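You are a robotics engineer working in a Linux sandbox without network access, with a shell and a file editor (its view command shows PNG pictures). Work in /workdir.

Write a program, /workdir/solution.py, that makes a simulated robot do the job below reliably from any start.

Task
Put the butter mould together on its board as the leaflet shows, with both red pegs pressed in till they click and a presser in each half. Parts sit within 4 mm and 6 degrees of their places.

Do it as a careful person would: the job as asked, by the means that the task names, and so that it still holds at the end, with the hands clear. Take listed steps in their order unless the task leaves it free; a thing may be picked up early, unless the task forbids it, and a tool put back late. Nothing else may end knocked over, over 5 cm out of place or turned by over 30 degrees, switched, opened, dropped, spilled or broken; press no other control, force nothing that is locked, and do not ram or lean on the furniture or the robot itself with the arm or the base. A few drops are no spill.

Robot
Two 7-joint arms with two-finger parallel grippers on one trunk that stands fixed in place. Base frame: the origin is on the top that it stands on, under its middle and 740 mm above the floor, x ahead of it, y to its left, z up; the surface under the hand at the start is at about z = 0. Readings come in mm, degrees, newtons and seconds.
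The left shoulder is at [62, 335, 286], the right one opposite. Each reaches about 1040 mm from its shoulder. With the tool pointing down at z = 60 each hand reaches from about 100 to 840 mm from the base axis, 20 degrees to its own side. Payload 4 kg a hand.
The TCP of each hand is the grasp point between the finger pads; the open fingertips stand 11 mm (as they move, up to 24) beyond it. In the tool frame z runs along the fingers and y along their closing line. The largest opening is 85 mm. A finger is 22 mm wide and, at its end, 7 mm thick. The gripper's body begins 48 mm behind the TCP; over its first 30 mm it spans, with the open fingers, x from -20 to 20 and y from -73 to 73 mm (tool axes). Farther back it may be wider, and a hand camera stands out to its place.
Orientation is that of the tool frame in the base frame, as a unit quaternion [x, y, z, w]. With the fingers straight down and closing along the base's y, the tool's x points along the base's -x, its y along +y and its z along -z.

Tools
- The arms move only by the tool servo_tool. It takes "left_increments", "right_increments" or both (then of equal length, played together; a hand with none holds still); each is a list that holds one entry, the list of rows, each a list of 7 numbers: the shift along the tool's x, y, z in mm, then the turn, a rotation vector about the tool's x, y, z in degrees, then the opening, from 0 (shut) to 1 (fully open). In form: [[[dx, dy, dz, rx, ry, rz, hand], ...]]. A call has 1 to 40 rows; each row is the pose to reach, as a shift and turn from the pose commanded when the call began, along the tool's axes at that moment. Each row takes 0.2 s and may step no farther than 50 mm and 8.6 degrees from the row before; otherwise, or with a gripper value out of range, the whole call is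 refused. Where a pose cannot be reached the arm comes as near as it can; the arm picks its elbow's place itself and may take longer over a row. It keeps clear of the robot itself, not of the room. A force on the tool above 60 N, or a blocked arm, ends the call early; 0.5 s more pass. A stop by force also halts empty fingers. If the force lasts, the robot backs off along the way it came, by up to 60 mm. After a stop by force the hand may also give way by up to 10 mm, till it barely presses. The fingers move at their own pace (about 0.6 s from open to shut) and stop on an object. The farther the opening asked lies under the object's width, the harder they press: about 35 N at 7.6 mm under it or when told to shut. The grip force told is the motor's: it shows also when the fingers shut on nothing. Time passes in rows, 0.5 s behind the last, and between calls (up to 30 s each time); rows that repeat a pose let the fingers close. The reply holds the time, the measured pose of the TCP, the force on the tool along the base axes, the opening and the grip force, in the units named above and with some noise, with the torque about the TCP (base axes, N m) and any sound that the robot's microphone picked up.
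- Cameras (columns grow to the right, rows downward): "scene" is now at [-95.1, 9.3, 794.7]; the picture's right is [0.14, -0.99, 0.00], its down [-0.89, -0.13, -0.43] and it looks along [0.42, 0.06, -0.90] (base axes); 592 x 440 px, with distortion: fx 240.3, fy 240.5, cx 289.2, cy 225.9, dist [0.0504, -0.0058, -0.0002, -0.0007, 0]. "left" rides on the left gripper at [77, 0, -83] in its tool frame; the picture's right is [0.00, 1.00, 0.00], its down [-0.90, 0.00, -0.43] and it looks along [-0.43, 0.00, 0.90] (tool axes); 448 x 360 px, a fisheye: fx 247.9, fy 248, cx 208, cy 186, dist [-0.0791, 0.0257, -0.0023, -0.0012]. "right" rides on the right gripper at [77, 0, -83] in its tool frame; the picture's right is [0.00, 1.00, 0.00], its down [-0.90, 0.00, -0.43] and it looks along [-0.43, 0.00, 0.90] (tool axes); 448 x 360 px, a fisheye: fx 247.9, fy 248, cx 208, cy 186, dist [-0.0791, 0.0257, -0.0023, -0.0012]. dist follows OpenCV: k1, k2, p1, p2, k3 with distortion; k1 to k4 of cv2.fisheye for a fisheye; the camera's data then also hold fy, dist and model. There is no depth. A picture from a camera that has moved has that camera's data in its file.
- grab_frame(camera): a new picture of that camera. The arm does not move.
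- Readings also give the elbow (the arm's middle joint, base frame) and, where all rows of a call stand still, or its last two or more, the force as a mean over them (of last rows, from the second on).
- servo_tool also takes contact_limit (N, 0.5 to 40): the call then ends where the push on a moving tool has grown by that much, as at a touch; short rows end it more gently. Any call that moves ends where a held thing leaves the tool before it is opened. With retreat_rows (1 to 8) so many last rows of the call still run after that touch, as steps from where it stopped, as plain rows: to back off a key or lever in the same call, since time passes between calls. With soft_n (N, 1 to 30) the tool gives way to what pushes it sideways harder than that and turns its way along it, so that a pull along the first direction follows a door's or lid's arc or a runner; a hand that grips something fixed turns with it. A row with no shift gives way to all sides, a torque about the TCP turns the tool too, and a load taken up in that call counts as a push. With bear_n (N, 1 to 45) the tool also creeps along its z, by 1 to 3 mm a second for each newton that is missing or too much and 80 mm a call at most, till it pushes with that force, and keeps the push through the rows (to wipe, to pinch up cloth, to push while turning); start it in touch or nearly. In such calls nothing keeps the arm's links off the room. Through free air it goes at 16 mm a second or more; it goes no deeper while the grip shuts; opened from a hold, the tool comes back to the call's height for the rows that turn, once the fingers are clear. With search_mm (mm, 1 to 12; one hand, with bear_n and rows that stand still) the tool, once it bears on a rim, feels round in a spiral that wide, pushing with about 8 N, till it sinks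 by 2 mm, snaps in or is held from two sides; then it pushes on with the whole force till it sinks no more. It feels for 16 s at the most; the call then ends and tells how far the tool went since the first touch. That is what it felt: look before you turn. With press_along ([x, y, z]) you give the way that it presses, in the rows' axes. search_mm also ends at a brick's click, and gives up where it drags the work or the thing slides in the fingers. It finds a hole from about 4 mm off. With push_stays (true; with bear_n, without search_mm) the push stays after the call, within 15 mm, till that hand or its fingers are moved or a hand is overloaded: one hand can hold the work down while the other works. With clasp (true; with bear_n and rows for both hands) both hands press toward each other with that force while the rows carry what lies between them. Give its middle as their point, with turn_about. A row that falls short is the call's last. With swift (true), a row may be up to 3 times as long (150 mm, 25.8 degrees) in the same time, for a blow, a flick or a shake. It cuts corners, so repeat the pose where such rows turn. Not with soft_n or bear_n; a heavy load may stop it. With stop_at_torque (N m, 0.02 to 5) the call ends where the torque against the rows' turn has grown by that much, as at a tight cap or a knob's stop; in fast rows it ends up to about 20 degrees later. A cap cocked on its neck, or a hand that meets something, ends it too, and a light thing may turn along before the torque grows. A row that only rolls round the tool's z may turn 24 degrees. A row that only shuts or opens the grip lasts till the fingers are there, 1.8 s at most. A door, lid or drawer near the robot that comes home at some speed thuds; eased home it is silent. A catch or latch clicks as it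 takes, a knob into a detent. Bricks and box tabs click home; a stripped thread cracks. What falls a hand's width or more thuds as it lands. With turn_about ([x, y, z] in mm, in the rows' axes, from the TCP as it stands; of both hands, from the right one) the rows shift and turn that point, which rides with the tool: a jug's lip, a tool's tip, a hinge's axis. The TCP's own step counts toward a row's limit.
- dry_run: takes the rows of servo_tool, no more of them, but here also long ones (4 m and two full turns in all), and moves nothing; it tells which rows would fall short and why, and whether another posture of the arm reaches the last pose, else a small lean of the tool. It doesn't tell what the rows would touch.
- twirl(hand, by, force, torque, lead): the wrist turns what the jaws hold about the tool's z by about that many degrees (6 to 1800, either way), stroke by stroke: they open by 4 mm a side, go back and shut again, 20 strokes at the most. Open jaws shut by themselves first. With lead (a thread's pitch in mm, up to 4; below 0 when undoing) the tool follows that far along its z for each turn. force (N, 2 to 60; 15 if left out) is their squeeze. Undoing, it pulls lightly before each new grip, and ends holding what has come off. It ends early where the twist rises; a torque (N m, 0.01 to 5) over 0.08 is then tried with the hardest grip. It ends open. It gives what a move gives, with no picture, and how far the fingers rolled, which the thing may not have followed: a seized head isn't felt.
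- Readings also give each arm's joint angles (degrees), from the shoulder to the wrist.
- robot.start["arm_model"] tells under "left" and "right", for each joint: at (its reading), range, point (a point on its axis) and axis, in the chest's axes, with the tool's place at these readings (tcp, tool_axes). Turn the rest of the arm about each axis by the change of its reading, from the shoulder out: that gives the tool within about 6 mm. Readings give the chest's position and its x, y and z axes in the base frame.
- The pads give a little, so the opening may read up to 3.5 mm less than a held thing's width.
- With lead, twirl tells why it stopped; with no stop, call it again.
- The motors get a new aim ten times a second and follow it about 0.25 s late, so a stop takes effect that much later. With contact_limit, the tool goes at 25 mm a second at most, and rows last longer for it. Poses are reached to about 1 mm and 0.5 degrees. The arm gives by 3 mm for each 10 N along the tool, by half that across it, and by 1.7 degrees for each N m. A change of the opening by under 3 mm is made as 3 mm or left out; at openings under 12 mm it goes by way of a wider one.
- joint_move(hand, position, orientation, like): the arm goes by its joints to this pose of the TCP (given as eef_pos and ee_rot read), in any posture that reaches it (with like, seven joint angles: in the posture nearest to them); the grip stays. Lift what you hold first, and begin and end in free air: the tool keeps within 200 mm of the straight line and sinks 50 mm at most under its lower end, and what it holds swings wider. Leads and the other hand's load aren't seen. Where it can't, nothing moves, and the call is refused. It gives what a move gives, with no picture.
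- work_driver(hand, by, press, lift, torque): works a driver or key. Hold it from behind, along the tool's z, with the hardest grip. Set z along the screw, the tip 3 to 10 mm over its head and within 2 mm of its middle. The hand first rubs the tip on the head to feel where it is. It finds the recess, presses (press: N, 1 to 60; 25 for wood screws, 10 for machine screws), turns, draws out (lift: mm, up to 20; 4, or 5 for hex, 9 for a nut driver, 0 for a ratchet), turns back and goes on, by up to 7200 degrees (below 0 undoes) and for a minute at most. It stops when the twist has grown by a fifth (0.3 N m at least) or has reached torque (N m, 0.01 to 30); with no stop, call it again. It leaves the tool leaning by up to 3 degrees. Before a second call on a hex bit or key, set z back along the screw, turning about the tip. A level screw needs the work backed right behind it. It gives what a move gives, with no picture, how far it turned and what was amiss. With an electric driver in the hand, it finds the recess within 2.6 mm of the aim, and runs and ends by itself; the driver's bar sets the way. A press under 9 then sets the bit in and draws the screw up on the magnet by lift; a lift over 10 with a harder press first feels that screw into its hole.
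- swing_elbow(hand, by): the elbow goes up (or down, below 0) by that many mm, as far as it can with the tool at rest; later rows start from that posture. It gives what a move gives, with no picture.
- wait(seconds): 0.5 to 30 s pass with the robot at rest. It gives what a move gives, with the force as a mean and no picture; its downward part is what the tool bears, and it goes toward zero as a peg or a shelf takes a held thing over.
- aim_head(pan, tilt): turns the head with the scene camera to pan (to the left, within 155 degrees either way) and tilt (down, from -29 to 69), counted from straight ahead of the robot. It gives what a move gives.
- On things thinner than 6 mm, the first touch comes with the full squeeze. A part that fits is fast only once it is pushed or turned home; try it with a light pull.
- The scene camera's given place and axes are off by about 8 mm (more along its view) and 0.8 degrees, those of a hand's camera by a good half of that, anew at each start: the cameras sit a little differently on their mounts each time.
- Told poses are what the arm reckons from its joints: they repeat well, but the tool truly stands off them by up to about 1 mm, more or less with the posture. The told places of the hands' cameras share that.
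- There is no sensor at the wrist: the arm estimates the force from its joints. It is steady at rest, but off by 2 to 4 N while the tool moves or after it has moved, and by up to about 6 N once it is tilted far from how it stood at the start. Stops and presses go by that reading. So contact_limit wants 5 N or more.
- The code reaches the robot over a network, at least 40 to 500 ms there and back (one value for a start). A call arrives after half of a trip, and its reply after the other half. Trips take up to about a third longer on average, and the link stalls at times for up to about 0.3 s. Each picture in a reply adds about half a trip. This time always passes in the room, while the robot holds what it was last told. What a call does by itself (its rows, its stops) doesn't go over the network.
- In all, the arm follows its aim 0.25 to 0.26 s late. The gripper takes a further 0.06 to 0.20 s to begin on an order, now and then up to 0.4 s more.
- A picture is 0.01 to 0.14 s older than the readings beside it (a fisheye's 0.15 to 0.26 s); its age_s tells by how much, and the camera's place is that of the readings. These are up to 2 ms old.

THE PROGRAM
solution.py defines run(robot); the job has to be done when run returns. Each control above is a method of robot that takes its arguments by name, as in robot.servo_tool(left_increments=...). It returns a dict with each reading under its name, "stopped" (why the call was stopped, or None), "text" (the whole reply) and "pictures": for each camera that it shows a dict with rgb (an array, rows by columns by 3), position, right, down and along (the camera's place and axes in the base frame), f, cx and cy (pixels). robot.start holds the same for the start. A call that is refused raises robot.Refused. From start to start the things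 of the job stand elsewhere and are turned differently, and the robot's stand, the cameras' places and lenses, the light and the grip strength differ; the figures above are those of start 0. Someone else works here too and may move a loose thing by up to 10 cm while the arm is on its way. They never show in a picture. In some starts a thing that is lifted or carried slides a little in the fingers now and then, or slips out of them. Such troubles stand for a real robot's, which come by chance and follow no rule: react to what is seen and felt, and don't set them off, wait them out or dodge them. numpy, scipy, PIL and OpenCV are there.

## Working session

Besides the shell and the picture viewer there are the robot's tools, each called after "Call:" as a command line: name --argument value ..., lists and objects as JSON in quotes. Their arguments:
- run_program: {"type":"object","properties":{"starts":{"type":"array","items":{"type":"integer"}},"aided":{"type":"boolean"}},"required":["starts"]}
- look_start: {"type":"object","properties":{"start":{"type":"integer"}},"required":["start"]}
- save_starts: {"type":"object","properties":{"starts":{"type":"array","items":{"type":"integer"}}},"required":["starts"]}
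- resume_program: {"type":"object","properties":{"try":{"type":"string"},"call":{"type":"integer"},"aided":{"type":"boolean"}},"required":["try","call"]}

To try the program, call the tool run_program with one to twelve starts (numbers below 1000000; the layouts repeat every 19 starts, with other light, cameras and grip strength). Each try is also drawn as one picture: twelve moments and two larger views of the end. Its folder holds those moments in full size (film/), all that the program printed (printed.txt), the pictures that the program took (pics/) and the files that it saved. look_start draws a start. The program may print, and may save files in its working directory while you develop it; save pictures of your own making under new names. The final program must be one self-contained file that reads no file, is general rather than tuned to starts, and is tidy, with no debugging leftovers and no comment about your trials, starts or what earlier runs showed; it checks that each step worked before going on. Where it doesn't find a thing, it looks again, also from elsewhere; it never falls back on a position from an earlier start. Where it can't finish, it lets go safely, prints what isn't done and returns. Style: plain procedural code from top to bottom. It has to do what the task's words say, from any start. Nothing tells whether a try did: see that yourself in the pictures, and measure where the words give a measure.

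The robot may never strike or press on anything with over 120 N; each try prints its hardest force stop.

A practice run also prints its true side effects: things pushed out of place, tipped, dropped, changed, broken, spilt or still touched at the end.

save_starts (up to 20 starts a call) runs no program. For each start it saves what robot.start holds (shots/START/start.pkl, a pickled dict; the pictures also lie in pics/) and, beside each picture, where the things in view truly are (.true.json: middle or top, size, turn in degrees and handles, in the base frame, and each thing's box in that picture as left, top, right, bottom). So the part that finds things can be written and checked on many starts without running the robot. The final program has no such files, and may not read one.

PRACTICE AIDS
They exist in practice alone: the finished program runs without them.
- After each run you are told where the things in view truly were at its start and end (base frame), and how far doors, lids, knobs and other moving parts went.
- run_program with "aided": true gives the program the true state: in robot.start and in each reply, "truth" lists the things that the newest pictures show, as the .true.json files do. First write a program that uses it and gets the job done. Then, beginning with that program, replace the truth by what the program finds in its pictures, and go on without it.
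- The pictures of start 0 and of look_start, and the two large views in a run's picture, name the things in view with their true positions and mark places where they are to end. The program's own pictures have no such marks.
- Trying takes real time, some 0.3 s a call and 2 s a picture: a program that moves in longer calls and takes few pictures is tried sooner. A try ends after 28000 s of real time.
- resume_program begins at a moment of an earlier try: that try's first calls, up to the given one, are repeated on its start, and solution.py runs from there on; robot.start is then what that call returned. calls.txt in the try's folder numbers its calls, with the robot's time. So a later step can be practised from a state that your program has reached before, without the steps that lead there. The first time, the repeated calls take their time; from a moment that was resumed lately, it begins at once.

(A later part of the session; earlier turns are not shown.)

```bash
cd /workdir && cat src/c_vision.py src/d_table.py src/d_zfind.py
```

```text
# ---------------------------------------------------------------- pictures

BEVEL, SWELL = 0.25, 0.2  # how far edges lie inside the shapes as a rule, and how much that varies
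FAR = 1e4  # the depth of a pixel that nothing known stands in front of


def told_pose(picture):
    axes = np.column_stack([picture["right"], picture["down"], picture["along"]])
    return pose(picture["position"], Rotation.from_matrix(axes).as_matrix())


def make_view(picture, told, mount, balls, hiders):
    """A picture with its camera's data. mount is how far the camera sits off its told pose;
    balls are the arms, and hiders are posed shapes that may stand in the view."""
    rgb = np.asarray(picture["rgb"])[..., :3].astype(np.float32)
    view = dict(told=told, T=told @ untwist(mount), hiders=hiders, fisheye=picture.get("model") == "fisheye",
                focal=np.array([picture["f"], picture.get("fy", picture["f"])]),
                centre=np.array([picture["cx"], picture["cy"]]), dist=np.array(picture.get("dist", np.zeros(5))),
                signal=rgb @ np.float32([[1 / 3, 1.6, 0], [1 / 3, -1.6, 1.6], [1 / 3, 0, -1.6]]),
                tint=np.log(cv2.GaussianBlur(rgb, (0, 0), 0.8) + 8) @ np.float32([[1 / 3, 1, 0], [1 / 3, -1, 1], [1 / 3, 0, -1]]))
    pixels = pixel_grid(view)
    view["rays"] = rays_of(view, pixels)
    free = (pixels > 3).all(2) & (pixels < pixels[-1, -1] - 3).all(2)
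    if view["fisheye"]:
        free &= np.linalg.norm((pixels - view["centre"]) / view["focal"], axis=2) < 0.95
    to_balls = balls[:, :3] - view["T"][:3, 3]
    grazing = np.sqrt(np.maximum((to_balls ** 2).sum(1) - balls[:, 3] ** 2, 1))
    depth = np.where(view["rays"][::4, ::4] @ to_balls.T > grazing, grazing - balls[:, 3], FAR).min(2)
    view["depth"] = free * np.kron(depth, np.ones((4, 4)))[:len(free), :free.shape[1]]
    return view


def pixel_grid(view):
    return np.moveaxis(np.indices(view["tint"].shape[:2])[::-1], 0, 2).astype(float)


def lens(view, square):
    k = view["dist"]
    if view["fisheye"]:
        return 1 + square * (k[0] + square * (k[1] + square * (k[2] + square * k[3])))
    return 1 + square * (k[0] + square * k[1])


def project(view, points):
    c = (points - view["T"][:3, 3]) @ view["T"][:3, :3]
    side = np.hypot(c[..., 0], c[..., 1]) + 1e-9
    r = np.minimum(np.arctan2(side, c[..., 2]), 1.5)
    r = r if view["fisheye"] else np.tan(np.minimum(r, 1.1))
    return view["centre"] + view["focal"] * c[..., :2] * (r * lens(view, r * r) / side)[..., None]


def rays_of(view, pixels):
    n = (pixels - view["centre"]) / view["focal"]
    bent = np.linalg.norm(n, axis=-1) + 1e-9
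    r = bent
    for _ in range(6):
        r = bent / lens(view, r * r)
    r = r if view["fisheye"] else np.arctan(r)
    return np.concatenate([n * (np.sin(r) / bent)[..., None], np.cos(r)[..., None]], -1) @ view["T"][:3, :3].T


def on_level(view, rays, z=0.0):
    origin = view["T"][:3, 3]
    return origin + rays * ((z - origin[2]) / np.minimum(rays[..., 2], -1e-3))[..., None]


def lookup(image, pixels):
    """The image's values at the nearest pixels; outside it, those of its border."""
    columns, rows = np.moveaxis((pixels + 0.5).astype(int), -1, 0)
    return image[rows.clip(0, image.shape[0] - 1), columns.clip(0, image.shape[1] - 1)]


def sample(image, pixels, interpolation=cv2.INTER_LINEAR):
    """The image at these pixels, which have two leading axes."""
    return cv2.remap(image, np.ascontiguousarray(pixels, np.float32), None, interpolation,
                     borderMode=cv2.BORDER_REPLICATE)


def unhidden(view, points, solids):
    origin = view["T"][:3, 3]
    reach = np.linalg.norm(points - origin, axis=1)
    rays = (points - origin) / reach[:, None]
    seen = lookup(view["depth"], project(view, points)) > reach
    for form, T in solids + view["hiders"]:
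        seen[seen] = ray_entries(form, T, origin, rays[seen], 0.4) > reach[seen] - 0.3
    return seen


def visible_edges(view, pieces, T, others):
    """The edge points of rigidly joined pieces (shape, pose in T) that a view shows, in T's frame."""
    eye = apply(inv(T), view["T"][:3, 3])
    points, along, outward, outline = [], [], [], []
    for form, P in pieces:
        to_eye = apply(inv(P), eye) - form["points"]
        a, b = (to_eye * form["n1"]).sum(1) > 0, (to_eye * form["n2"]).sum(1) > 0
        keep = (a != b) | (a & form["crease"])
        points.append(apply(P, form["points"][keep]))
        along.append(form["along"][keep] @ P[:3, :3].T)
        outward.append(unit(form["n1"] + form["n2"])[keep] @ P[:3, :3].T)
        outline.append((a != b)[keep])
    seen = unhidden(view, apply(T, np.vstack(points)), [(form, T @ P) for form, P in pieces] + others)
    points, along, outward, outline = [np.concatenate(rows)[seen] for rows in (points, along, outward, outline)]
    pixels = project(view, apply(T, points))
    tangent, swell = [project(view, apply(T, points + way)) - pixels for way in (along, outward)]
    weight = np.minimum(2 * np.linalg.norm(tangent, axis=1), 2.5) / 2.5 * np.where(outline, 1.0, 0.5)
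    tangent = unit(tangent)
    normal = tangent[:, ::-1] * (1, -1)
    crowded = np.zeros(len(points), bool)
    if len(points):
        i, j = cKDTree(pixels).query_pairs(4.0, output_type="ndarray").T
        apart = np.abs(((pixels[i] - pixels[j]) * normal[i]).sum(1))
        close = (np.abs((normal[i] * normal[j]).sum(1)) > 0.95) & (apart > 0.7) & (apart < 3.0)
        crowded[i[close]] = crowded[j[close]] = True
    return dict(points=points, pixels=pixels, normal=normal, weight=weight, crowded=crowded, swell=(swell * normal).sum(1))


def pixel_motion(view, T, points):
    """How the pixels of T's points move with a small twist in T's own frame: (point, 2, 6)."""
    moved = np.stack([points] + [apply(untwist(0.1 * six), points) for six in np.eye(6)])
    pixels = project(view, apply(T, moved))
    return np.moveaxis(pixels[1:] - pixels[0], 0, 2) / 0.1


def edge_profiles(view, pixels, normal, span):
    """The contrast across each edge point, every half pixel out to the span on both sides."""
    steps = np.arange(-span - 1, span + 1.1, 0.5)
    line = pixels[:, None] + steps[:, None] * normal[:, None]
    aside = (normal[:, ::-1] * (1, -1))[:, None]
    colours = sum(sample(view["signal"], line + s * aside, cv2.INTER_CUBIC) for s in (-1.2, 0, 1.2)) / 3
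    slope = (colours[:, 4:] - colours[:, :-4] + colours[:, 3:-1] - colours[:, 1:-3]) / 3
    return steps[2:-2], np.linalg.norm(slope, axis=2) / (colours[..., 0].mean(1, keepdims=True) + 25)


def nearest_edges(view, edges, reach):
    """For each edge point the offset to the likeliest edge in the picture, and how clear that is."""
    steps, contrast = edge_profiles(view, edges["pixels"], edges["normal"], np.ceil(2 * reach + 1))
    before, here, after = contrast[:, :-2], contrast[:, 1:-1], contrast[:, 2:]
    merit = np.where((here > before) & (here >= after), here, 0) * np.exp(-0.5 * (steps[1:-1] / reach) ** 2)
    pick = (np.arange(len(merit)), merit.argmax(1))
    before, here, after = before[pick], here[pick], after[pick]
    offset = steps[1:-1][pick[1]] + 0.25 * (before - after) / np.minimum(before + after - 2 * here, -1e-9)
    found = merit[pick] > 0
    return np.where(found, offset, 9.0), np.where(found, here ** 2 / (here ** 2 + 0.035 ** 2), 0)


def fit_pose(pieces, T, views, others, slack, prior=None, axes=np.eye(3), reaches=(4, 2.5, 1.5, 1, 1)):
    """Moves rigid pieces till their edges lie on those of the pictures.

    slack is how far (three shifts, three turns about the pieces' middle, along axes) the pose may lie
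    off the prior; the edges may also lie a little inside the shapes, being bevelled. Gives the pose and its quality: the mean of the share of all visible edges that are
    confirmed and of that share among the edges of the direction that is confirmed least.
    """
    prior = T if prior is None else prior
    pivot = pose(apply(pieces[0][1], pieces[0][0]["middle"]), prior[:3, :3].T @ axes)
    pieces = [(form, inv(pivot) @ P) for form, P in pieces]
    T, prior, stiffness = T @ pivot, prior @ pivot, 1 / np.r_[np.maximum(slack, 1e-3), SWELL] ** 2
    for reach in reaches:
        table = [np.zeros((0, 11))]
        for view in views:
            edges = visible_edges(view, pieces, T, others)
            if len(edges["points"]) > 4:
                motion = np.einsum("ni,nij->nj", edges["normal"], pixel_motion(view, T, edges["points"]))
                table.append(np.column_stack([motion, edges["swell"], *nearest_edges(view, edges, reach), edges["weight"],
                                              edges["crowded"]]))
        table = np.vstack(table)
        motion, (offset, clear, weight, crowded) = table[:, :7], table[:, 7:].T
        weight = weight * (1 - 0.85 * crowded)
        step, drift = np.r_[np.zeros(6), -BEVEL], np.r_[twist(inv(prior) @ T), BEVEL]
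        for _ in range(4):
            trust = weight * clear / (1 + ((offset - motion @ step) / (0.6 * reach)) ** 2) ** 2
            step = np.linalg.solve((motion.T * trust) @ motion + np.diag(stiffness), motion.T @ (trust * offset) - stiffness * drift)
        T = T @ untwist(step)
    confirmed = weight * clear * (np.abs(offset - motion @ step) < 1.2 + crowded)
    shifts = unit(motion[:, :3] @ T[:2, :3].T)
    sizes, ways = np.linalg.eigh((shifts.T * weight) @ shifts)
    shifts = shifts @ ways / np.sqrt(sizes + 0.015 * sizes.sum() + 0.3)
    least = np.linalg.eigvalsh((shifts.T * confirmed) @ shifts)[0]
    return untwist(twist(T @ inv(pivot))), (confirmed.sum() + least * weight.sum()) / (2 * weight.sum() + 1.5)


# ---------------------------------------------------------------- the table top

def depth_image(view, solids):
    """How far each pixel's ray runs before it meets the robot, a hider or one of these solids."""
    rays, (height, width) = view["rays"][::2, ::2], view["depth"].shape
    depth = np.full(rays.shape[:2], FAR)
    for form, T in view["hiders"] + solids:
        depth = np.minimum(depth, ray_entries(form, T, view["T"][:3, 3], rays.reshape(-1, 3)).reshape(depth.shape))
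    return np.minimum(np.kron(depth, np.ones((2, 2)))[:height, :width], view["depth"])


def inside(box, points, margin=0.0):
    T, low, high = box
    local = apply(inv(T), points)[..., :2]
    return ((local > np.array(low[:2]) + margin) & (local < np.array(high[:2]) - margin)).all(-1)


def bare_wood(view, table, usual=None):
    """The pixels that show the table's own colour, and that colour; it is near the usual one if that is known."""
    pixels = (depth_image(view, []) == FAR) & inside(table, on_level(view, view["rays"]), 10)
    near = lambda colour: pixels & (np.abs(view["tint"] - colour) < (0.6, 0.06, 0.07)).all(2)
    sure = pixels if usual is None else near(usual)
    if sure.sum() > 2000:
        usual = np.median(view["tint"][sure], axis=0)
    elif usual is None:
        usual = np.median(view["tint"][view["depth"] == FAR], axis=0)
    return near(usual), usual


def grain_matches(a, b, table):
    """Pairs of pixels in two views that show the same patch of the table's grain."""
    middle = (a["T"][:3, 3] + b["T"][:3, 3]) / 2 * (1, 1, 0)
    grid = middle + np.dstack([*np.meshgrid(*[np.arange(-280.0, 281)] * 2), np.zeros((561, 561))])
    maps, usable = [], True
    for view in (a, b):
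        pixels = project(view, grid)
        light = sample(np.ascontiguousarray(view["tint"][..., 0]), pixels, cv2.INTER_CUBIC)
        maps.append(cv2.GaussianBlur(light, (0, 0), 1.0) - cv2.GaussianBlur(light, (0, 0), 5.0))
        usable = usable & (cv2.blur(np.float32(lookup(bare_wood(view, table)[0], pixels)), (47, 47)) > 0.97)
    pairs, patch, reach = [], 20, 16
    for row, column in np.argwhere(usable[40:-40:20, 40:-40:20]) * 20 + 40:
        cut = lambda image, half: image[row - half:row + half + 1, column - half:column + half + 1]
        likeness = cv2.matchTemplate(cut(maps[1], patch + reach), cut(maps[0], patch), cv2.TM_CCOEFF_NORMED)
        _, best, _, (i, j) = cv2.minMaxLoc(likeness)
        if best < 0.6 or min(i, j) < 1 or max(i, j) >= 2 * reach:
            continue
        n = likeness[j - 1:j + 2, i - 1:i + 2]
        mixed = (n[0, 2] + n[2, 0] - n[2, 2] - n[0, 0]) / 4
        bend = np.array([[2 * best - n[1, 2] - n[1, 0], mixed], [mixed, 2 * best - n[2, 1] - n[0, 1]]])
        if np.linalg.eigvalsh(bend)[0] > 0.003:
            shift = np.array([i, j]) - reach + np.linalg.solve(bend, (n[1, 2] - n[1, 0], n[2, 1] - n[0, 1])) / 2
            pairs.append([project(a, grid[row, column]), project(b, grid[row, column] + np.r_[shift, 0])])
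    return np.array(pairs).reshape(-1, 2, 2)


def find_mount(views, table):
    """How a hand camera sits off its told place: so that its views of the table's grain agree."""
    def remount(mount):
        for view in views:
            view["T"] = view["told"] @ untwist(mount)

    def misses(mount):
        remount(mount)
        return np.concatenate([(on_level(a, rays_of(a, pairs[:, 0])) - on_level(b, rays_of(b, pairs[:, 1])))[:, :2].ravel()
                               for a, b, pairs in matches] + [mount / (12, 12, 25, 1.5, 1.5, 1.5)])

    mount = twist(inv(views[0]["told"]) @ views[0]["T"])
    for scale in (2.0, 0.6):
        matches = [(a, b, grain_matches(a, b, table)) for k, a in enumerate(views) for b in views[:k]]
        mount = least_squares(misses, mount, loss="cauchy", f_scale=scale, x_scale=(1, 1, 1, 0.2, 0.2, 0.2)).x
        agreeing = (np.abs(misses(mount)[:-6]).reshape(-1, 2).max(1) < 1.5).sum()
    for view in views:
        view["rays"] = rays_of(view, pixel_grid(view))
    return mount, agreeing


# ---------------------------------------------------------------- finding things
# A colour is a tint (brightness, red over green, green over blue, as logarithms less the table's)
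# with the lower triangle of the matrix that spreads it.

COLOURS = {
    "table": [((0.0, 0.0, 0.0), (0.28, -0.022, 0.021, -0.016, 0.008, 0.014))],
    "pine": [((-0.1, 0.13, 0.15), (0.22, -0.036, 0.026, -0.024, 0.013, 0.026))],
    "light": [((0.14, 0.03, 0.1), (0.24, -0.042, 0.028, -0.036, 0.027, 0.022)),
              ((-0.55, 0.13, 0.18), (0.3, -0.03, 0.03, -0.037, 0.028, 0.04))],
    "dark": [((-0.27, 0.17, 0.02), (0.27, -0.068, 0.056, -0.06, 0.06, 0.03)),
             ((-0.86, 0.26, 0.22), (0.38, -0.047, 0.094, -0.074, 0.092, 0.049)),
             ((-1.45, 0.45, 0.43), (0.28, -0.031, 0.073, 0.017, 0.103, 0.09))],
    "brown": [((-0.68, 0.2, 0.18), (0.43, -0.036, 0.03, -0.028, 0.025, 0.038))],
    "red": [((-0.34, 0.62, -0.01), (0.35, -0.112, 0.13, -0.082, 0.016, 0.06))],
    "glaze": [((-0.77, 0.36, 0.24), (0.28, -0.052, 0.053, -0.091, 0.099, 0.05)),
              ((0.15, -0.1, -0.08), (0.3, -0.015, 0.02, -0.041, 0.01, 0.021))],
    "paper": [((0.36, -0.13, -0.15), (0.22, -0.018, 0.028, -0.012, 0.012, 0.02))],
}


def add_clues(view, table_colour):
    """Gives a view how likely each pixel is to show each colour, and the direction of its edges."""
    tint, densities = view["tint"] - np.float32(table_colour), {}
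    for name, parts in COLOURS.items():
        densities[name] = 0
        for mean, triangle in parts:
            spread = np.zeros((3, 3), np.float32)
            spread[np.tril_indices(3)] = triangle
            square = (((tint - np.float32(mean)) @ np.linalg.inv(spread).T) ** 2).sum(2)
            densities[name] += (1 + square / 10) ** -6.5 / (16 * spread.diagonal().prod() * len(parts))
    rivals = densities["table"] + 0.1 * sum(densities.values()) + 0.3
    view["likely"] = {name: density / (density + rivals) for name, density in densities.items()}
    smooth = cv2.GaussianBlur(view["signal"], (0, 0), 0.8)
    gx, gy = [cv2.Sobel(smooth, -1, *order) / (8 * smooth[..., :1] + 200) for order in ((1, 0), (0, 1))]
    xx, yy, xy = (gx * gx).sum(2), (gy * gy).sum(2), (gx * gy).sum(2)
    view["edges"] = cv2.GaussianBlur(np.dstack([yy - xx, -2 * xy]) / (xx + yy + 0.03 ** 2)[..., None], (0, 0), 1.5)
    return view


def posed(poses, points, origin=1.0):
    return np.einsum("nij,mj->nmi", poses[:, :3, :3], points) + origin * poses[:, None, :3, 3]


def sighted(view, depth, points):
    """The pixels of these points, and how much the view tells about each: nothing where it is hidden."""
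    pixels, reach = project(view, points), np.linalg.norm(points - view["T"][:3, 3], axis=-1)
    return pixels, (lookup(depth, pixels) > reach - 4) * np.minimum(450 / reach, 1.5) ** 2


def colour_score(wood, points, views, depths):
    """For each row of points, how well the views show the colour there (0 to 1)."""
    total, amount = 0.0, 0.06 * points.shape[1]
    for view, depth in zip(views, depths):
        pixels, weight = sighted(view, depth, points)
        total, amount = total + (weight * lookup(view["likely"][wood], pixels)).sum(1), amount + weight.sum(1)
    return total / amount


def edge_score(form, poses, views, depths):
    """For each pose, how well the views show edges along the shape's (about 0 to 1)."""
    keep = np.flatnonzero(form["crease"] | (np.arange(len(form["crease"])) % 3 == 0))
    keep = np.random.default_rng(0).permutation(keep)[:90]
    points, along = posed(poses, form["points"][keep]), posed(poses, form["along"][keep], 0)
    total, amount = 0.0, 4.0
    for view, depth in zip(views, depths):
        to_eye = np.einsum("nji,nj->ni", poses[:, :3, :3], view["T"][:3, 3] - poses[:, :3, 3])[:, None] - form["points"][keep]
        a, b = (to_eye * form["n1"][keep]).sum(2) > 0, (to_eye * form["n2"][keep]).sum(2) > 0
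        pixels, weight = sighted(view, depth, points)
        u, v = np.moveaxis(project(view, points + along) - pixels, 2, 0)
        weight = weight * np.where(a != b, 1.0, 0.4 * (a & form["crease"][keep]))
        field = lookup(view["edges"], pixels)
        fit = (field[..., 0] * (u * u - v * v) + field[..., 1] * 2 * u * v) / (u * u + v * v + 0.01)
        total, amount = total + (weight * fit).sum(1), amount + weight.sum(1)
    return total / amount


def best_poses(form, poses, views, depths, count, spacing):
    """The few poses, well apart, at which the shape's colour and edges suit the views best."""
    for body, kept in ((8, 4000), (40, 1000)):
        score = np.concatenate([colour_score(form["wood"], posed(some, form["body"][:body]), views, depths)
                                for some in np.array_split(poses, len(poses) // 4000 + 1)])
        order = np.argsort(-score)[:kept]
        poses, score = poses[order], score[order]
    score, best = score + 1.5 * edge_score(form, poses, views, depths), []
    middles = posed(poses, form["middle"][None])[:, 0]
    while len(best) < count and score.max() > 0.3:
        best.append(poses[score.argmax()])
        turned = np.abs(poses[:, :3, 0] @ best[-1][:3, 0]) < 0.95
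        apart = np.linalg.norm(middles - middles[score.argmax()], axis=1) > spacing
        score = np.where(apart | (turned & (len(form["boxes"]) > 0)), score, -1)
    return best


def search_level(form, rest, span, cells, views, depths, count):
    """The likeliest poses of a shape that rests so over one of the cells, turned by up to span degrees."""
    if len(cells) > 5000:
        heights = np.percentile(apply(rest, form["body"])[:, 2], (20, 50, 80))
        score = colour_score(form["wood"], cells[:, None] + heights[:, None] * Z, views, depths)
        cells = cells[np.argsort(-score)[:min((score > 0.2).sum(), 1500)]]
    turns = np.array([turn(Z, yaw) @ rest for yaw in np.arange(0, span, max(400 / form["radius"], 3))])
    poses = np.tile(turns, (len(cells), 1, 1))
    poses[:, :3, 3] += np.repeat(cells, len(turns), axis=0)
    return best_poses(form, poses, views, depths, count, 0.2 * form["radius"] + 4) if len(cells) else []


def ground_map(others):
    """Gives a function for the height of the table, or of the solids on it, under any points."""
    corner, sky = np.array([-400, -1000]), 1e5 * Z
    cells = cells_in((np.eye(4), corner, (1000, 1000)), 2.0)
    rays, heights = unit(cells - sky), np.zeros(len(cells))
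    for form, T in others:
        heights = np.maximum(heights, sky[2] + rays[:, 2] * ray_entries(form, T, sky, rays))
    return lambda points: lookup(heights.reshape(1000, 700), (points[..., :2] - corner) / 2)


def search_fallen(form, rests, cells, views, others, count):
    """The likeliest poses of a shape that lies anyhow over one of the cells, on the table or on other things."""
    random, ground, depths = np.random.default_rng(0), ground_map(others), [depth_image(view, others) for view in views]
    alike = [depth_image(view, [solid for solid in others if solid[0]["wood"] == form["wood"]]) for view in views]
    views = [dict(view, likely={form["wood"]: np.minimum(view["likely"][form["wood"]], np.where(depth < FAR, 0.35, 1))})
             for view, depth in zip(views, alike)]
    skin = np.vstack([random.permutation(form["points"])[:60], form["body"][:15]]) - form["middle"]

    def resting(middles, turns, on_top):
        poses = np.tile(np.eye(4), (len(middles), 1, 1))
        poses[:, :3, :3], poses[:, :2, 3] = turns.as_matrix(), middles[:, :2]
        points = posed(poses, skin)
        poses[:, 2, 3] = (ground(points) * on_top[:, None] - points[..., 2]).max(1)
        return poses @ pose(-form["middle"])

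    score = np.max([colour_score(form["wood"], (cells + (ground(cells) + rise)[:, None] * Z)[:, None], views, depths)
                    for rise in (5, 15, 30)], axis=0)
    cells, size = cells[np.argsort(-score)[:int(12 * form["radius"])]], 60000
    middles, on_top = random.choice(cells, size) + random.normal(0, 3, (size, 3)), random.random(size) < 0.75
    rests = Rotation.from_rotvec(random.choice(rests, size), degrees=True)
    leans = Rotation.from_rotvec(random.normal(0, 1, (size, 3)) * random.choice((0, 0, 0.15, 0.5), (size, 1)))
    turns = Rotation.from_rotvec(random.uniform(0, 2 * np.pi, (size, 1)) * Z) * leans * rests
    poses = resting(middles, turns, on_top)
    order = np.argsort(-colour_score(form["wood"], posed(poses, form["body"][:16]), views, depths))[:5000]
    poses, on_top = poses[order], on_top[order]
    rate = lambda poses: colour_score(form["wood"], posed(poses, form["body"]), views, depths) \
        + 1.5 * edge_score(form, poses, views, depths)
    score = rate(poses)
    for kept, spread in zip(np.geomspace(1000, 150, 40).astype(int), np.geomspace(7, 1.5, 40)):
        order = np.argsort(-score)[:kept]
        poses, on_top, score = poses[order], on_top[order], score[order]
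        change = random.normal(0, spread, (kept, 6)) * (random.random((kept, 6)) < 0.45)
        turns = Rotation.from_matrix(poses[:, :3, :3]) * Rotation.from_rotvec(change[:, 3:] / form["girths"])
        tried = resting(posed(poses, form["middle"][None])[:, 0] + change[:, :3], turns, on_top)
        better = rate(tried)
        poses[better > score], score = tried[better > score], np.maximum(better, score)
    best, marks = [], posed(poses, np.array([form["low"], form["high"]]).mean(0) + np.diag(form["high"] - form["low"]) / 2)
    while len(best) < count and score.max() > 0.3:
        best.append(poses[score.argmax()])
        score = np.where(np.abs(marks - marks[score.argmax()])[:, 2 * (not len(form["boxes"])):].max((1, 2)) > 7, score, -1)
    return best


def cells_in(box, step):
    T, low, high = box
    x, y = np.meshgrid(np.arange(low[0], high[0], step), np.arange(low[1], high[1], step))
    return apply(T, np.column_stack([x.ravel(), y.ravel(), 0 * x.ravel()]))


def find_table(view):
    """The table top as a box whose x points to the wall: the place that holds the most wood, with the least round it."""
    tint = view["tint"] - bare_wood(view, (np.eye(4), (-50, -300), (400, 300)))[1]
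    warmth = np.minimum(tint[..., 1] + 0.05, tint[..., 2]) + 0.08 * np.maximum(tint[..., 0], 0)
    votes = np.float32(np.clip((warmth + 0.07) / 0.03, -1, 1) * (view["depth"] == FAR))
    grid, places = cells_in((np.eye(4), (-1400, -1400), (1400, 1400)), 10.0).reshape(280, 280, 3), []
    near = (grid[..., 0] > 0) & (np.abs(grid[..., :2]) < TABLE / 2).all(2)
    for yaw in range(-80, 81):
        tally = lookup(votes, project(view, apply(turn(Z, yaw), grid)))
        inner, outer = [cv2.boxFilter(tally, -1, (int(x), int(y)), normalize=False) for x, y in (TABLE / 10, TABLE / 10 + 12)]
        score = (2 * inner - outer)[near]
        places.append((score.max(), yaw, grid[near][score.argmax()]))
    _, yaw, middle = max(places, key=lambda place: place[0])
    return turn(Z, yaw) @ pose(middle), -TABLE / 2, TABLE / 2


def find_leaflet(views, table):
    """The pose of the leaflet's leaning face: paper just inside its rim, and none just outside."""
    depths = [depth_image(view, []) for view in views]
    poses = np.array([pose(cell) @ turn(Z, yaw_of(table[0]) - 90 + yaw) @ turn(X, -27) for yaw in range(-30, 31, 3)
                      for cell in cells_in((table[0], (0, -450), (330, 450)), 12.0) + 3 * Z])
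    angles = np.radians(np.arange(0, 360, 6))
    rim = np.column_stack([np.cos(angles), 0 * angles, np.sin(angles)])
    rim /= np.abs(rim).max(1, keepdims=True)
    margins = np.resize((10, 18, 45), 60)[:, None] * rim
    for count, kept in ((4, 3000), (1, 1)):
        inner, outer = [colour_score("paper", posed(poses, (rim * (210, 0, 148) + 148 * Z + way * margins)[::count]),
                                     views, depths) for way in (-1, 1)]
        poses = poses[np.argsort(outer - inner)[:kept]]
    return poses[0], (inner - outer).max()
```

```bash
cd /workdir && cat dev/dbg.py dev/drops.py dev/tr.sh dev/ed.py; ls runs | tail -20; ls runs/*/log.pkl 2>/dev/null; sh dev/tr.sh 017_start0 "." 190 | sed -n '40,110p'
```

```text
# ---- development hooks
import pickle, time, traceback, re
np.set_printoptions(precision=1, suppress=True, linewidth=200)
_N = [0, 0]
def _say(*a):
    with open("trace.txt", "a") as f:
        print(f"[{_N[1]}]", *a, file=f)
def _state(job):
    cp = lambda t: t and {k: (v.copy() if hasattr(v, "copy") else v) for k, v in t.items()}
    return dict(things=[cp(t) for t in job["things"]], held={h: cp(t) for h, t in job["held"].items()},
                **{k: (dict(job[k]) if isinstance(job[k], dict) else job[k]) for k in ("tool", "joints", "width", "mount", "wood", "camera", "opening", "aim", "table", "room", "clicks", "doubted", "arms", "force") if k in job})
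_DROP = dict(left=None, right=None)  # mm still to go till the fingers open
def _dropping(spy, kw):
    h = "left" if "left_increments" in kw else "right"; held = spy.job["held"][h]
    if _DROP[h] is None or not held or "bear_n" in kw: return None
    rows = [list(r) for r in kw[h + "_increments"][0]]
    run = np.cumsum(np.linalg.norm(np.diff(np.vstack([np.zeros(3), np.array(rows)[:, :3]]), axis=0), axis=1))
    if run[-1] < _DROP[h]:
        _DROP[h] -= run[-1]; return None
    k = int(np.argmax(run >= _DROP[h])); rows = (rows + [rows[-1]] * 2)[:min(k + 2, 40)]; rows = [list(r) for r in rows]
    for r in rows[max(len(rows) - 3, 0):]: r[6] = (held["width"] + 5) / 85
    spy._r.servo_tool(**{h + "_increments": [rows]}); _N[1] += 1
    reply = spy._r.servo_tool(**{h + "_increments": [[[0.0] * 7] * 3]})
    _DROP[h] = None; reply["stopped"] = "the held thing left the tool (dev)"; return reply
class _Spy:
    def __init__(self, robot): self._r = robot; self.start = robot.start; self.Refused = robot.Refused; self.job = None
    def __getattr__(self, name):
        def call(**kw):
            reply = _dropping(self, kw) if name == "servo_tool" else None
            reply = reply or getattr(self._r, name)(**kw); _N[1] += 1
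            if name == "grab_frame":
                c = kw["camera"]; st = [f.name for f in traceback.extract_stack()][-5:-1]
                with open("log.pkl", "ab") as f:
                    pickle.dump(dict(camera=c, picture=reply["pictures"][c], state=_state(self.job), truth=reply.get("truth"), stack=st, call=_N[1]), f)
                _say(f"pic {_N[0]} {c} {'/'.join(st[-3:])}"); _N[0] += 1
            elif name != "dry_run":
                extra = {k: v for k, v in kw.items() if "incre" not in k and k not in ("position", "orientation", "like", "press_along")}
                h = "left" if "left_increments" in kw or kw.get("hand") == "left" else "right"
                snd = [l for l in reply["text"].split("\n") if re.search("sound|click|thud|hear", l)]
                if reply["stopped"] or snd or "bear_n" in kw or name != "servo_tool":
                    _say(name, h, extra, "STOP:", (reply["stopped"] or "")[:60], "pos", np.array(reply[h + "_eef_pos"]), "F", np.array(reply[h + "_ft_force"]), "w", round(reply[h + "_width"], 1), snd)
                if "search_mm" in kw: _say("   text:", [l for l in reply["text"].split("\n") if not re.match("left_|right_|chest|head|time", l)])
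            elif "short" in reply["text"]: _say("dry:", reply["text"][:200])
            return reply
        return call
def _wrap(name, show):
    inner = globals()[name]
    def outer(*a, **k):
        t = time.time(); r = inner(*a, **k); _say(name, show(r, *a, **k), f"({time.time() - t:.1f}s)"); return r
    globals()[name] = outer
_new_job = new_job
def new_job(robot):
    spy = _Spy(robot); spy.job = _new_job(spy); return spy.job
_Q = []
_fit = fit_pose
def fit_pose(*a, **k):
    r = _fit(*a, **k); _Q.append(round(float(r[1]), 2)); return r
def _qs():
    q = list(_Q); _Q.clear(); return q[-6:]
_xy = lambda T: np.r_[T[:3, 3], yaw_of(T), np.degrees(np.arccos(np.clip(T[2, 2], -1, 1)))]
_wrap("find_mount", lambda r, *a: r)
_wrap("survey", lambda r, job, *a, **k: (_qs() and "") or " ".join(f"{t['kind']}{_xy(t['pose']).round()}" for t in job["things"]))
_wrap("relocate", lambda r, job, thing, *a, **k: f"{thing['kind']} {r} {_xy(thing['pose'])} q{_qs()}")
_wrap("look_at_load", lambda r, job, hand: f"w{job['width'][hand]:.1f} {twist(DOWN @ job['held'][hand]['in_hand'] @ (np.eye(4) if job['held'][hand]['in_hand'][1, 1] > 0 else turn(Z, 180)))} q{_qs()}")
_plan = lambda r, job, thing, *a: f"{thing['kind']} " + (f"{r['hand']} tilt {np.degrees(np.arccos(min(1, -r['over'][2, 2]))):.0f} cost {r['cost']:.0f} w{r['grip']['width']} at {r['grip']['pose'][:3, 3]}" if "hand" in r else "none")
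_wrap("direct_plan", _plan)
_wrap("fallen_plan", _plan)
_wrap("meeting", lambda r, job, grips: r and f"{_xy(r[0])} " + " ".join(f"{h} at {g['pose'][:3, 3]} z {(r[0] @ g['pose'])[:3, 2].round(2)}" for h, g in grips.items()))
_wrap("find_fallen", lambda r, job, kind, *a: f"{kind} {r} {sorted(_Q)[::-1][:4]} {(_qs() and '') or ''} {np.r_[apply(job['things'][-1]['pose'], SHAPES[kind]['middle']), job['things'][-1]['pose'][2, :3]].round(2) if r else ''} {'seated' if r and 'place' in job['things'][-1] else ''}")
_wrap("set_in", lambda r, *a: f"over {r:.1f}")
_wrap("is_seated", lambda r, job, thing, seat, *a: f"{thing['kind']} {r} q{_qs()} {twist(inv(of_kind(job, 'board')[0]['pose'] @ seat) @ _LAST[0])}")
_LAST = [None]
_fit2 = fit_pose
def fit_pose(*a, **k):
    r = _fit2(*a, **k); _LAST[0] = r[0]; return r
_carry = carry
def carry(job, hand, wanted):
    _say("   off", twist(inv(wanted) @ job["tool"][hand] @ job["held"][hand]["in_hand"])); return _carry(job, hand, wanted)
_print = print
def print(*a, **k):
    if "file" not in k: _say("PRINT", *a)
    _print(*a, **k)


_take, _DONE, _RNG = take, set(), []
def take(job, plan):
    s = job["robot"].start
    if not _RNG: _RNG.append(np.random.default_rng(SEED + int(abs(s["left_eef_pos"][0] * 1000 + s["right_eef_pos"][1] * 77))))
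    rng, key = _RNG[0], len(open_steps(job))
    _DROP.update(left=None, right=None)
    if key not in _DONE and rng.random() < CHANCE.get(plan["thing"]["kind"], 0.5):
        _DROP[plan["hand"]] = rng.uniform(*SPAN); _say("DROP", plan["thing"]["kind"], round(_DROP[plan["hand"]]))
    _DONE.add(key)
    return _take(job, plan)
# tr.sh run pattern: brief trace
grep -E "${2:-find_mount|survey |PRINT|set_in|is_seated|bear_n|False|joint_move|dry|thud|click}" /workdir/runs/$1*/trace.txt | cut -c1-${3:-200}
def sub(f,a,b):
    f='/workdir/'+f; s=open(f).read(); assert s.count(a)==1,(f,a,s.count(a)); open(f,'w').write(s.replace(a,b))
def fn(f,name,new):
    """replace a top-level function"""
    import re
    f='/workdir/'+f; s=open(f).read()
    m=re.search(r'^def '+name+r'\(.*?(?=^\S|\Z)',s[:],re.S|re.M)
    assert m,(f,name)
    # extend over the def line itself
    i=s.index('def '+name+'('); j=i+4
    m=re.search(r'\n\n\n(?=\S)|\n\n(?=# ---)|\Z',s[j:]); j+=m.start()
    rest=s[j:]
    open(f,'w').write(s[:i]+new.strip('\n')+(rest if rest else '\n')) if new.strip() else open(f,'w').write(s[:i]+rest.lstrip('\n'))
008_start2
009_start2
009_start3
009_start4
010_start3
010_start4
010_start6
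011_start2
011_start7
012_start7
013_start2
013_start7
014_start7
015_start2
015_start5
016_start0
016_start3
016_start8
017_start0
017_start8
runs/003_start0/log.pkl
runs/004_start0/log.pkl
runs/005_start0/log.pkl
runs/006_start0/log.pkl
runs/006_start1/log.pkl
runs/006_start5/log.pkl
runs/007_start21/log.pkl
runs/007_start22/log.pkl
runs/007_start23/log.pkl
runs/007_start25/log.pkl
runs/007_start26/log.pkl
runs/007_start27/log.pkl
runs/007_start29/log.pkl
runs/007_start9/log.pkl
runs/008_start2/log.pkl
runs/009_start2/log.pkl
runs/009_start3/log.pkl
runs/009_start4/log.pkl
runs/010_start3/log.pkl
runs/010_start6/log.pkl
runs/011_start2/log.pkl
runs/011_start7/log.pkl
runs/015_start2/log.pkl
runs/015_start5/log.pkl
runs/016_start0/log.pkl
runs/016_start3/log.pkl
runs/016_start8/log.pkl
[60] direct_plan side right tilt 0 cost 0 w12.0 at [-18.    0.   50.2] (0.1s)
[60] direct_plan side right tilt 0 cost 0 w12.0 at [-18.    0.   50.2] (0.0s)
[65] pic 19 right take/come_down/look
[65] relocate side True [ 481.2 -224.5    9.    81.2    0.5] q[0.76] (0.1s)
[68] pic 20 right take/come_down/look
[68] relocate side True [ 480.8 -224.5    9.1   81.4    0.5] q[0.76] (0.1s)
[73] pic 21 right outer/look_at_load/look
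[73] look_at_load w12.1 [ 18.2   0.6 -50.2   0.3   0.    0. ] q[0.75, 0.71, 0.71] (1.0s)
[78] pic 22 right outer/look_at_load/look
[78] look_at_load w12.1 [ 18.4   0.7 -50.1   0.3   0.    0.1] q[0.69, 0.69, 0.68] (1.4s)
[78] relocate board True [184.8 118.    0.9  81.4   0. ] q[0.9] (0.1s)
[78]    off [ 1.   0.7 74.6 -0.1  0.  -0. ]
[80] pic 23 right outer/look_at_load/look
[80] look_at_load w12.1 [ 18.2   0.3 -50.1  -0.1   0.    0.1] q[0.76, 0.76, 0.75] (1.0s)
[80] relocate board True [184.8 117.4   1.   81.4   0.1] q[0.88] (0.1s)
[80]    off [-0.4 -0.2 13.3 -0.5 -0.2 -0. ]
[82] pic 24 right outer/look_at_load/look
[82] look_at_load w12.1 [ 18.3   0.4 -50.1   0.1   0.    0. ] q[0.78, 0.79, 0.76] (0.9s)
[82] relocate board True [184.8 117.8   1.3  81.3   0.1] q[0.91] (0.1s)
[82]    off [ 0.7 -0.3 23.2  0.1  0.  -0.1]
[83] servo_tool right {'contact_limit': 7.0} STOP: stopped in row 12 (right hand): the force on the tool change pos [219.2 132.   75. ] F [ 1.   0.4 -1.3] w 12.1 []
[84] servo_tool right {'bear_n': 13} STOP:  pos [219.7 132.3  74.4] F [ 1.2 -3.  11.9] w 12.1 []
[85] set_in over 2.8 (12.1s)
[88] pic 25 right run/fill/look
[88] relocate board True [184.8 117.5   0.6  81.3   0. ] q[0.89] (0.1s)
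[88] is_seated side True q[0.67, 0.75] [-2.5  0.3  2.6 -0.2  1.7 -0.1] (0.1s)
[88] direct_plan side right tilt 0 cost 0 w12.0 at [-18.    0.   50.2] (0.1s)
[93] pic 26 right take/come_down/look
[93] relocate side True [ 429.7 -217.     9.    81.5    0.5] q[0.79] (0.1s)
[96] pic 27 right take/come_down/look
[96] relocate side True [ 429.6 -216.8    9.1   81.4    0.4] q[0.8] (0.1s)
[101] pic 28 right outer/look_at_load/look
[101] look_at_load w12.1 [ 18.    0.2 -50.2  -0.    0.   -0.1] q[0.77, 0.81, 0.8] (1.1s)
[108] pic 29 right outer/look_at_load/look
[108] look_at_load w12.1 [ 17.9   0.3 -50.2  -0.   -0.   -0.1] q[0.68, 0.68, 0.7] (1.0s)
[108] relocate board True [184.5 117.7   1.  -98.6   0. ] q[0.29, 0.32, 0.33, 0.35, 0.3, 0.33] (1.2s)
[111] pic 30 right outer/look_at_load/look
[111] look_at_load w12.1 [ 17.9   0.5 -50.2   0.2   0.   -0.1] q[0.78, 0.78, 0.76] (1.0s)
[111] relocate board True [185.  117.5   0.8  81.4   0. ] q[0.44, 0.34, 0.42, 0.31, 0.27, 0.23] (1.1s)
[114] pic 31 right outer/look_at_load/look
[114] look_at_load w12.1 [ 17.7   0.2 -50.1  -0.1  -0.   -0.1] q[0.72, 0.72, 0.71] (1.0s)
[114] relocate board True [184.6 117.5   0.8 -98.5   0. ] q[0.31, 0.31, 0.32, 0.4, 0.31, 0.34] (1.2s)
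[117] pic 32 right outer/look_at_load/look
[117] look_at_load w12.1 [ 17.6   0.5 -50.    0.2  -0.   -0.1] q[0.71, 0.68, 0.68] (1.4s)
[117] relocate board True [184.6 117.8   0.7  81.4   0. ] q[0.45, 0.34, 0.24, 0.2, 0.39, 0.27] (1.2s)
[117] PRINT the side can't be lined up with its place
[120] pic 33 right outer/look_at_load/look
[120] look_at_load w12.1 [ 17.7   0.2 -50.   -0.1  -0.   -0.1] q[0.68, 0.68, 0.68] (1.0s)
[120] relocate board True [184.2 117.7   0.7 -98.6   0. ] q[0.31, 0.33, 0.33, 0.4, 0.36, 0.38] (1.2s)
[123] pic 34 right outer/look_at_load/look
[123] look_at_load w12.1 [ 17.5   0.4 -49.8   0.1  -0.   -0.1] q[0.66, 0.66, 0.66] (1.0s)
[123] relocate board True [184.8 118.    1.2  81.4   0. ] q[0.46, 0.36, 0.28, 0.24, 0.45, 0.32] (1.2s)
[126] pic 35 right outer/look_at_load/look
[126] look_at_load w12.1 [ 17.5   0.2 -49.8  -0.1   0.   -0.1] q[0.65, 0.64, 0.65] (1.1s)
[126] relocate board True [184.4 117.9   0.7 -98.6   0. ] q[0.31, 0.33, 0.34, 0.36, 0.28, 0.31] (1.2s)
[129] pic 36 right outer/look_at_load/look
[129] look_at_load w12.1 [ 17.3   0.4 -49.7   0.1   0.   -0.1] q[0.67, 0.67, 0.67] (1.3s)
[129] relocate board True [184.5 117.8   0.9  81.5   0. ] q[0.45, 0.34, 0.44, 0.26, 0.28, 0.24] (1.3s)
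[129] PRINT the side can't be lined up with its place
[132] pic 37 right outer/look_at_load/look
[132] look_at_load w12.1 [ 17.8   0.2 -49.9  -0.1   0.   -0.1] q[0.75, 0.63, 0.75] (1.0s)
[132] relocate board True [184.7 117.1   0.6 -98.5   0. ] q[0.37, 0.46, 0.35, 0.42, 0.28, 0.31] (1.2s)
[135] pic 38 right outer/look_at_load/look
[135] look_at_load w12.1 [ 17.5   0.4 -49.8   0.1   0.   -0.1] q[0.7, 0.68, 0.7] (1.0s)
[135] relocate board True [184.9 117.8   0.7  81.5   0. ] q[0.46, 0.35, 0.41, 0.29, 0.3, 0.23] (1.2s)
[138] pic 39 right outer/look_at_load/look
[138] look_at_load w12.1 [ 17.5   0.2 -49.8  -0.1   0.   -0.1] q[0.69, 0.67, 0.7] (1.1s)
[138] relocate board True [184.3 117.7   0.9 -98.6   0. ] q[0.3, 0.34, 0.32, 0.39, 0.36, 0.42] (1.2s)
[141] pic 40 right outer/look_at_load/look
[141] look_at_load w12.1 [ 17.6   0.5 -49.9   0.1   0.   -0.1] q[0.72, 0.72, 0.74] (1.3s)
[141] relocate board True [184.6 117.6   0.8  81.5   0. ] q[0.46, 0.35, 0.27, 0.23, 0.47, 0.29] (1.2s)
```

```bash
cd /workdir && cat dev/lib.py dev/t19.py; ls runs/017_start0; grep -h "set_in" runs/01[0-7]*/trace.txt | awk '{print $4}' | tr '\n' ' '; echo; for r in 015_start2 017_start8 016_start3 015_start5; do sh dev/tr.sh $r "set_in|is_seated" 120; done
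```

```text
import glob,pickle,json,sys,time
for _f in sorted(glob.glob('/workdir/src/[a-y]*_*.py')): exec(compile(open(_f).read(),_f,'exec'))
np.set_printoptions(precision=2,suppress=True,linewidth=200)
CAMT=pose((77,0,-83),Rotation.from_matrix(np.column_stack([(0,1,0),(-.902,0,-.4316),(-.4316,0,.902)])).as_matrix())
def draw(view,items,others=[],sc=2,crop=None,grip=False,gain=1.0):
    im=cv2.resize(np.ascontiguousarray(view['rgb'][:,:,::-1]),None,fx=sc,fy=sc,interpolation=cv2.INTER_CUBIC)
    if gain!=1: im=(255*(im/255)**(1/gain)).astype(np.uint8)
    allp=[]
    if grip:
        uv=np.stack(np.meshgrid(np.arange(448),np.arange(360)),-1).reshape(-1,2).astype(float)
        f,T=view['hiders'][0]; m=np.isfinite(ray_entries(f,T,view['T'][:3,3],rays_of(view,uv))).reshape(360,448)
        m=cv2.resize(m.astype(np.uint8),None,fx=sc,fy=sc,interpolation=cv2.INTER_NEAREST); im[cv2.morphologyEx(m,cv2.MORPH_GRADIENT,np.ones((2,2)))>0]=(255,0,255)
    for k,(pieces,T) in enumerate(items):
        oth=others+[(f,TT@P) for j,(pc,TT) in enumerate(items) if j!=k for f,P in pc]
        e=visible_edges(view,pieces,T,oth)
        if len(e['points'])<1: continue
        off,cl=nearest_edges(view,e,1)
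        for p,o,c,cr in zip(e['pixels'],off,cl,e['crowded']):
            col=(255,200,0) if cr else (0,255,0) if abs(o)<1.2 and c>.3 else (0,0,255)
            q=((p+.5)*sc-.5); cv2.circle(im,(int(round(q[0]*16)),int(round(q[1]*16))),12,col,-1,cv2.LINE_AA,4)
        allp.append(e['pixels'])
    if crop and allp:
        a=np.vstack(allp); c=((a.min(0)+a.max(0))/2*sc).astype(int); im=cv2.copyMakeBorder(im,crop,crop,crop,crop,0)[c[1]+crop//2:c[1]+crop//2+crop,c[0]+crop//2:c[0]+crop//2+crop]
    return im
def stack(ims,cols,out='/workdir/dev/m.png',labels=None):
    H=max(i.shape[0] for i in ims);W=max(i.shape[1] for i in ims)
    ims=[cv2.copyMakeBorder(i,0,H-i.shape[0]+2,0,W-i.shape[1]+2,0) for i in ims]
    for i,l in zip(ims,labels or []): cv2.putText(i,str(l),(3,14),0,.5,(0,255,255),1)
    while len(ims)%cols: ims.append(np.zeros_like(ims[0]))
    cv2.imwrite(out,np.vstack([np.hstack(ims[i:i+cols]) for i in range(0,len(ims),cols)]))
def one(k): return [(SHAPES[k],np.eye(4))]
def readlog(folder):
    out=[]
    with open(folder+'/log.pkl','rb') as f:
        while True:
            try: out.append(pickle.load(f))
            except EOFError: return out

class _R: pass
def job_for(start):
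    r=_R(); r.start=pickle.load(open(f'/workdir/shots/{start%19}/start.pkl','rb')); return new_job(r)
def logview(job,e,mount=None):
    job['joints']=dict(e['joints']); c=e['camera']
    if c!='scene': job['tool'][c]=e['tool']; job['width'][c]=e['width']
    if mount is not None: job['mount'][c]=mount
    v=view_of(job,c,e['picture']); v['rgb']=np.asarray(e['picture']['rgb']); v['tool']=e['tool']; return v
KIND={"mould board":"board","carved plate":"plate","long side board":"side","thick end board":"end","thin divider":"divider","locking peg":"peg","butter presser":"presser","draining rack":"rack","peg block":"block","leaflet":"leaflet","cream crock":"crock","butter crock":"jar"}
def truths(lists):
    out={}
    for L in lists:
        for t in L or []:
            out[(t['name'],tuple(t['centre']))]=(KIND[t['name']],flat(*t['centre'][:2],t['foot_top_z'][0],t['yaw']))
    return list(out.values())
SURVEYS=sorted(glob.glob('/workdir/runs/00[67]_start*'))
def start_of(f): return int(f.split('start')[-1])
def truth_job(s):
    job=job_for(s); find_room(job)
    ls=[json.load(open(f))['things'] for f in glob.glob(f'/workdir/shots/{s%19}/pics/*.true.json')]
    for f in SURVEYS:
        if start_of(f)%19==s%19: ls+=[e['truth'] for e in readlog(f)]
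    for k,T in truths(ls):
        if k!='leaflet': job['things'].append(dict(kind='crock' if k=='jar' else k,pose=T))
    return job
def replay(e):
    import copy
    job=copy.deepcopy(e['state']); job['robot']=None
    v=view_of(job,e['camera'],e['picture']); v['rgb']=np.asarray(e['picture']['rgb'])
    if 'table' in job: add_clues(v,bare_wood(v,job['table'],job['wood'].get(e['camera']))[1])
    return job,v
def items_of(job):
    it=[(one(t['kind']),t['pose']) for t in job['things']]
    return it+[(one(t['kind']),job['tool'][h]@t['in_hand']) for h,t in job['held'].items() if t]
exec(open('/workdir/dev/lib.py').read())
# in-hand fits against the truth
configs=eval(sys.argv[2]); verbose=len(sys.argv)>3
errs=[{} for _ in configs]
for f in sorted(glob.glob('/workdir/runs/0*/log.pkl')):
    name=f.split('/')[-2]
    if name[:3] not in sys.argv[1].split(','): continue
    priors=None
    for i,e in enumerate(readlog(f[:-8])):
        if 'look_at_load' not in e['stack'] or not e['truth']: continue
        h=e['camera']; first='take' in e['stack']
        if first: priors=[e['state']['held'][h]['in_hand']]*len(configs)
        if priors is None: continue
        job,v=replay(e); th=job['held'][h]; look=lambda job,hand: v
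        for k,cfg in enumerate(configs):
            exec(cfg); th['in_hand']=priors[k]; v['hiders']=v['hiders'][:1]
            try: look_at_load(job,h)
            except RuntimeError as ex: print(name,i,ex); continue
            priors[k]=th['in_hand']; T=job['tool'][h]@priors[k]; c=apply(T,SHAPES[th['kind']]['middle'])
            tr=[t for t in e['truth'] if KIND[t['name']]==th['kind']]
            if not tr: continue
            t=min(tr,key=lambda t:np.linalg.norm(c-t['centre']))
            d=(c-t['centre'])@job['tool'][h][:3,:3]
            if np.linalg.norm(d)>25: continue
            errs[k].setdefault(th['kind'],[]).append(d)
            if verbose: print(name,i,th['kind'],'first' if first else '',d.round(1),np.round(twist(inv(e['state']['held'][h]['in_hand'])@priors[k]),1) if first else '')
for cfg,er in zip(configs,errs):
    print(cfg)
    for k,d in er.items(): d=np.array(d); print('  ',k,len(d),'mean',d.mean(0),'sd',d.std(0),'max',np.abs(d).max(0))
calls.txt
film.png
printed.txt
solution.py
trace.txt
-0.7 -0.3 0.4 1.5 -0.3 -0.4 0.7 0.4 -0.3 -0.4 0.3 -0.2 -0.8 -1.9 -1.1 -1.4 -0.2 1.0 0.1 0.4 -0.1 -0.0 -0.3 0.0 -0.3 0.2 -0.2 -0.7 18.9 -0.2 0.8 1.0 0.2 0.2 -0.6 -3.7 -0.5 0.6 -0.1 -1.1 -0.6 -3.9 -0.3 -0.3 -0.4 0.2 0.1 -0.0 0.1 -1.3 0.1 0.8 1.7 0.7 2.8 0.1 0.4 0.1 0.6 0.1 -0.2 -2.0 -2.0 1.8 1.4 
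[65] set_in over -0.3 (5.0s)
[68] is_seated plate True q[0.94, 0.95] [ 1.  -0.1  0.9 -0.   1.1 -0.1] (0.0s)
[93] set_in over -0.4 (5.2s)
[96] is_seated side True q[0.87, 0.88] [ 0.9  0.1 -0.2  0.1 -0.3  0.2] (0.1s)
[117] set_in over 0.2 (6.1s)
[120] is_seated side True q[0.85, 0.85] [-0.6 -0.3  0.2 -0.9  0.4  0. ] (0.1s)
[139] set_in over 0.1 (11.3s)
[142] is_seated end True q[0.9, 0.89] [ 0.4  0.  -1.2  0.3  0.5 -0.2] (0.1s)
[163] set_in over -0.0 (12.4s)
[166] is_seated end True q[0.91, 0.91] [ 0.1 -0.5 -0.4 -0.1 -0.5  0.3] (0.1s)
[185] set_in over 0.1 (9.3s)
[188] is_seated divider True q[0.83, 0.83] [ 0.1 -0.  -0.6  0.3 -0.6  0.4] (0.1s)
[217] set_in over -1.3 (45.3s)
[220] is_seated peg True q[0.54, 0.86] [ 1.7  0.6  1.3 -0.1 -0.   0. ] (0.0s)
[254] set_in over 0.1 (50.2s)
[257] is_seated peg True q[0.88, 0.87] [-0.2  0.4  1.8 -0.5  0.1 -0. ] (0.0s)
[277] set_in over 0.8 (7.8s)
[280] is_seated presser True q[0.8, 0.8] [-1.   0.4  2.6  0.2 -0.5 -0.9] (0.1s)
[307] set_in over 1.7 (18.3s)
[310] is_seated presser True q[0.74, 0.81] [-0.7 -0.2  2.8  0.2  0.1 -0.7] (0.1s)
[56] set_in over 0.1 (5.5s)
[59] is_seated plate True q[0.94, 0.94] [-0.7  0.3  0.6 -0.4 -0.1  0.3] (0.0s)
[87] set_in over 0.4 (12.3s)
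[90] is_seated side True q[0.86, 0.86] [-0.6  0.4 -0.2  0.5  0.2 -0.2] (0.1s)
[114] set_in over 0.1 (6.2s)
[117] is_seated side True q[0.84, 0.84] [ 0.5  0.3  0.   0.2 -0.   0.3] (0.1s)
[152] is_seated plate True q[0.9, 0.89] [-0.6  0.9  1.1  0.4 -0.8  0.7] (0.2s)
[152] is_seated side True q[0.81, 0.81] [-0.2  0.2  0.7 -0.2 -0.3  0.2] (0.3s)
[152] is_seated side True q[0.84, 0.85] [-0.   0.1  0.1 -0.4  0.2 -0.2] (0.3s)
[175] set_in over 0.6 (11.9s)
[178] is_seated end True q[0.83, 0.83] [-0.1 -0.7  0.1 -0.2  0.1 -0.3] (0.1s)
[201] set_in over 0.1 (12.5s)
[204] is_seated end True q[0.84, 0.84] [-0.1 -0.7  0.8 -0.7  0.2 -0.4] (0.0s)
[281] set_in over -0.2 (7.9s)
[284] is_seated divider True q[0.85, 0.86] [ 0.3  0.7 -0.9  0.4  0.1  0.1] (0.0s)
[340] set_in over -2.0 (29.3s)
[343] is_seated peg True q[0.73, 0.86] [ 1.2 -0.1  1.5 -0.2 -0.1  0. ] (0.0s)
[421] set_in over -2.0 (31.9s)
[424] is_seated peg True q[0.83, 0.83] [-0.4 -0.4  1.5 -0.1 -0.5 -0. ] (0.0s)
[449] set_in over 1.8 (18.2s)
[452] is_seated presser True q[0.68, 0.83] [ 0.  -0.4  2.8 -0.  -0.5 -0.8] (0.0s)
[473] set_in over 1.4 (18.4s)
[476] is_seated presser True q[0.61, 0.82] [-0.1 -0.3  2.6 -0.2 -0.1 -0.4] (0.1s)
```

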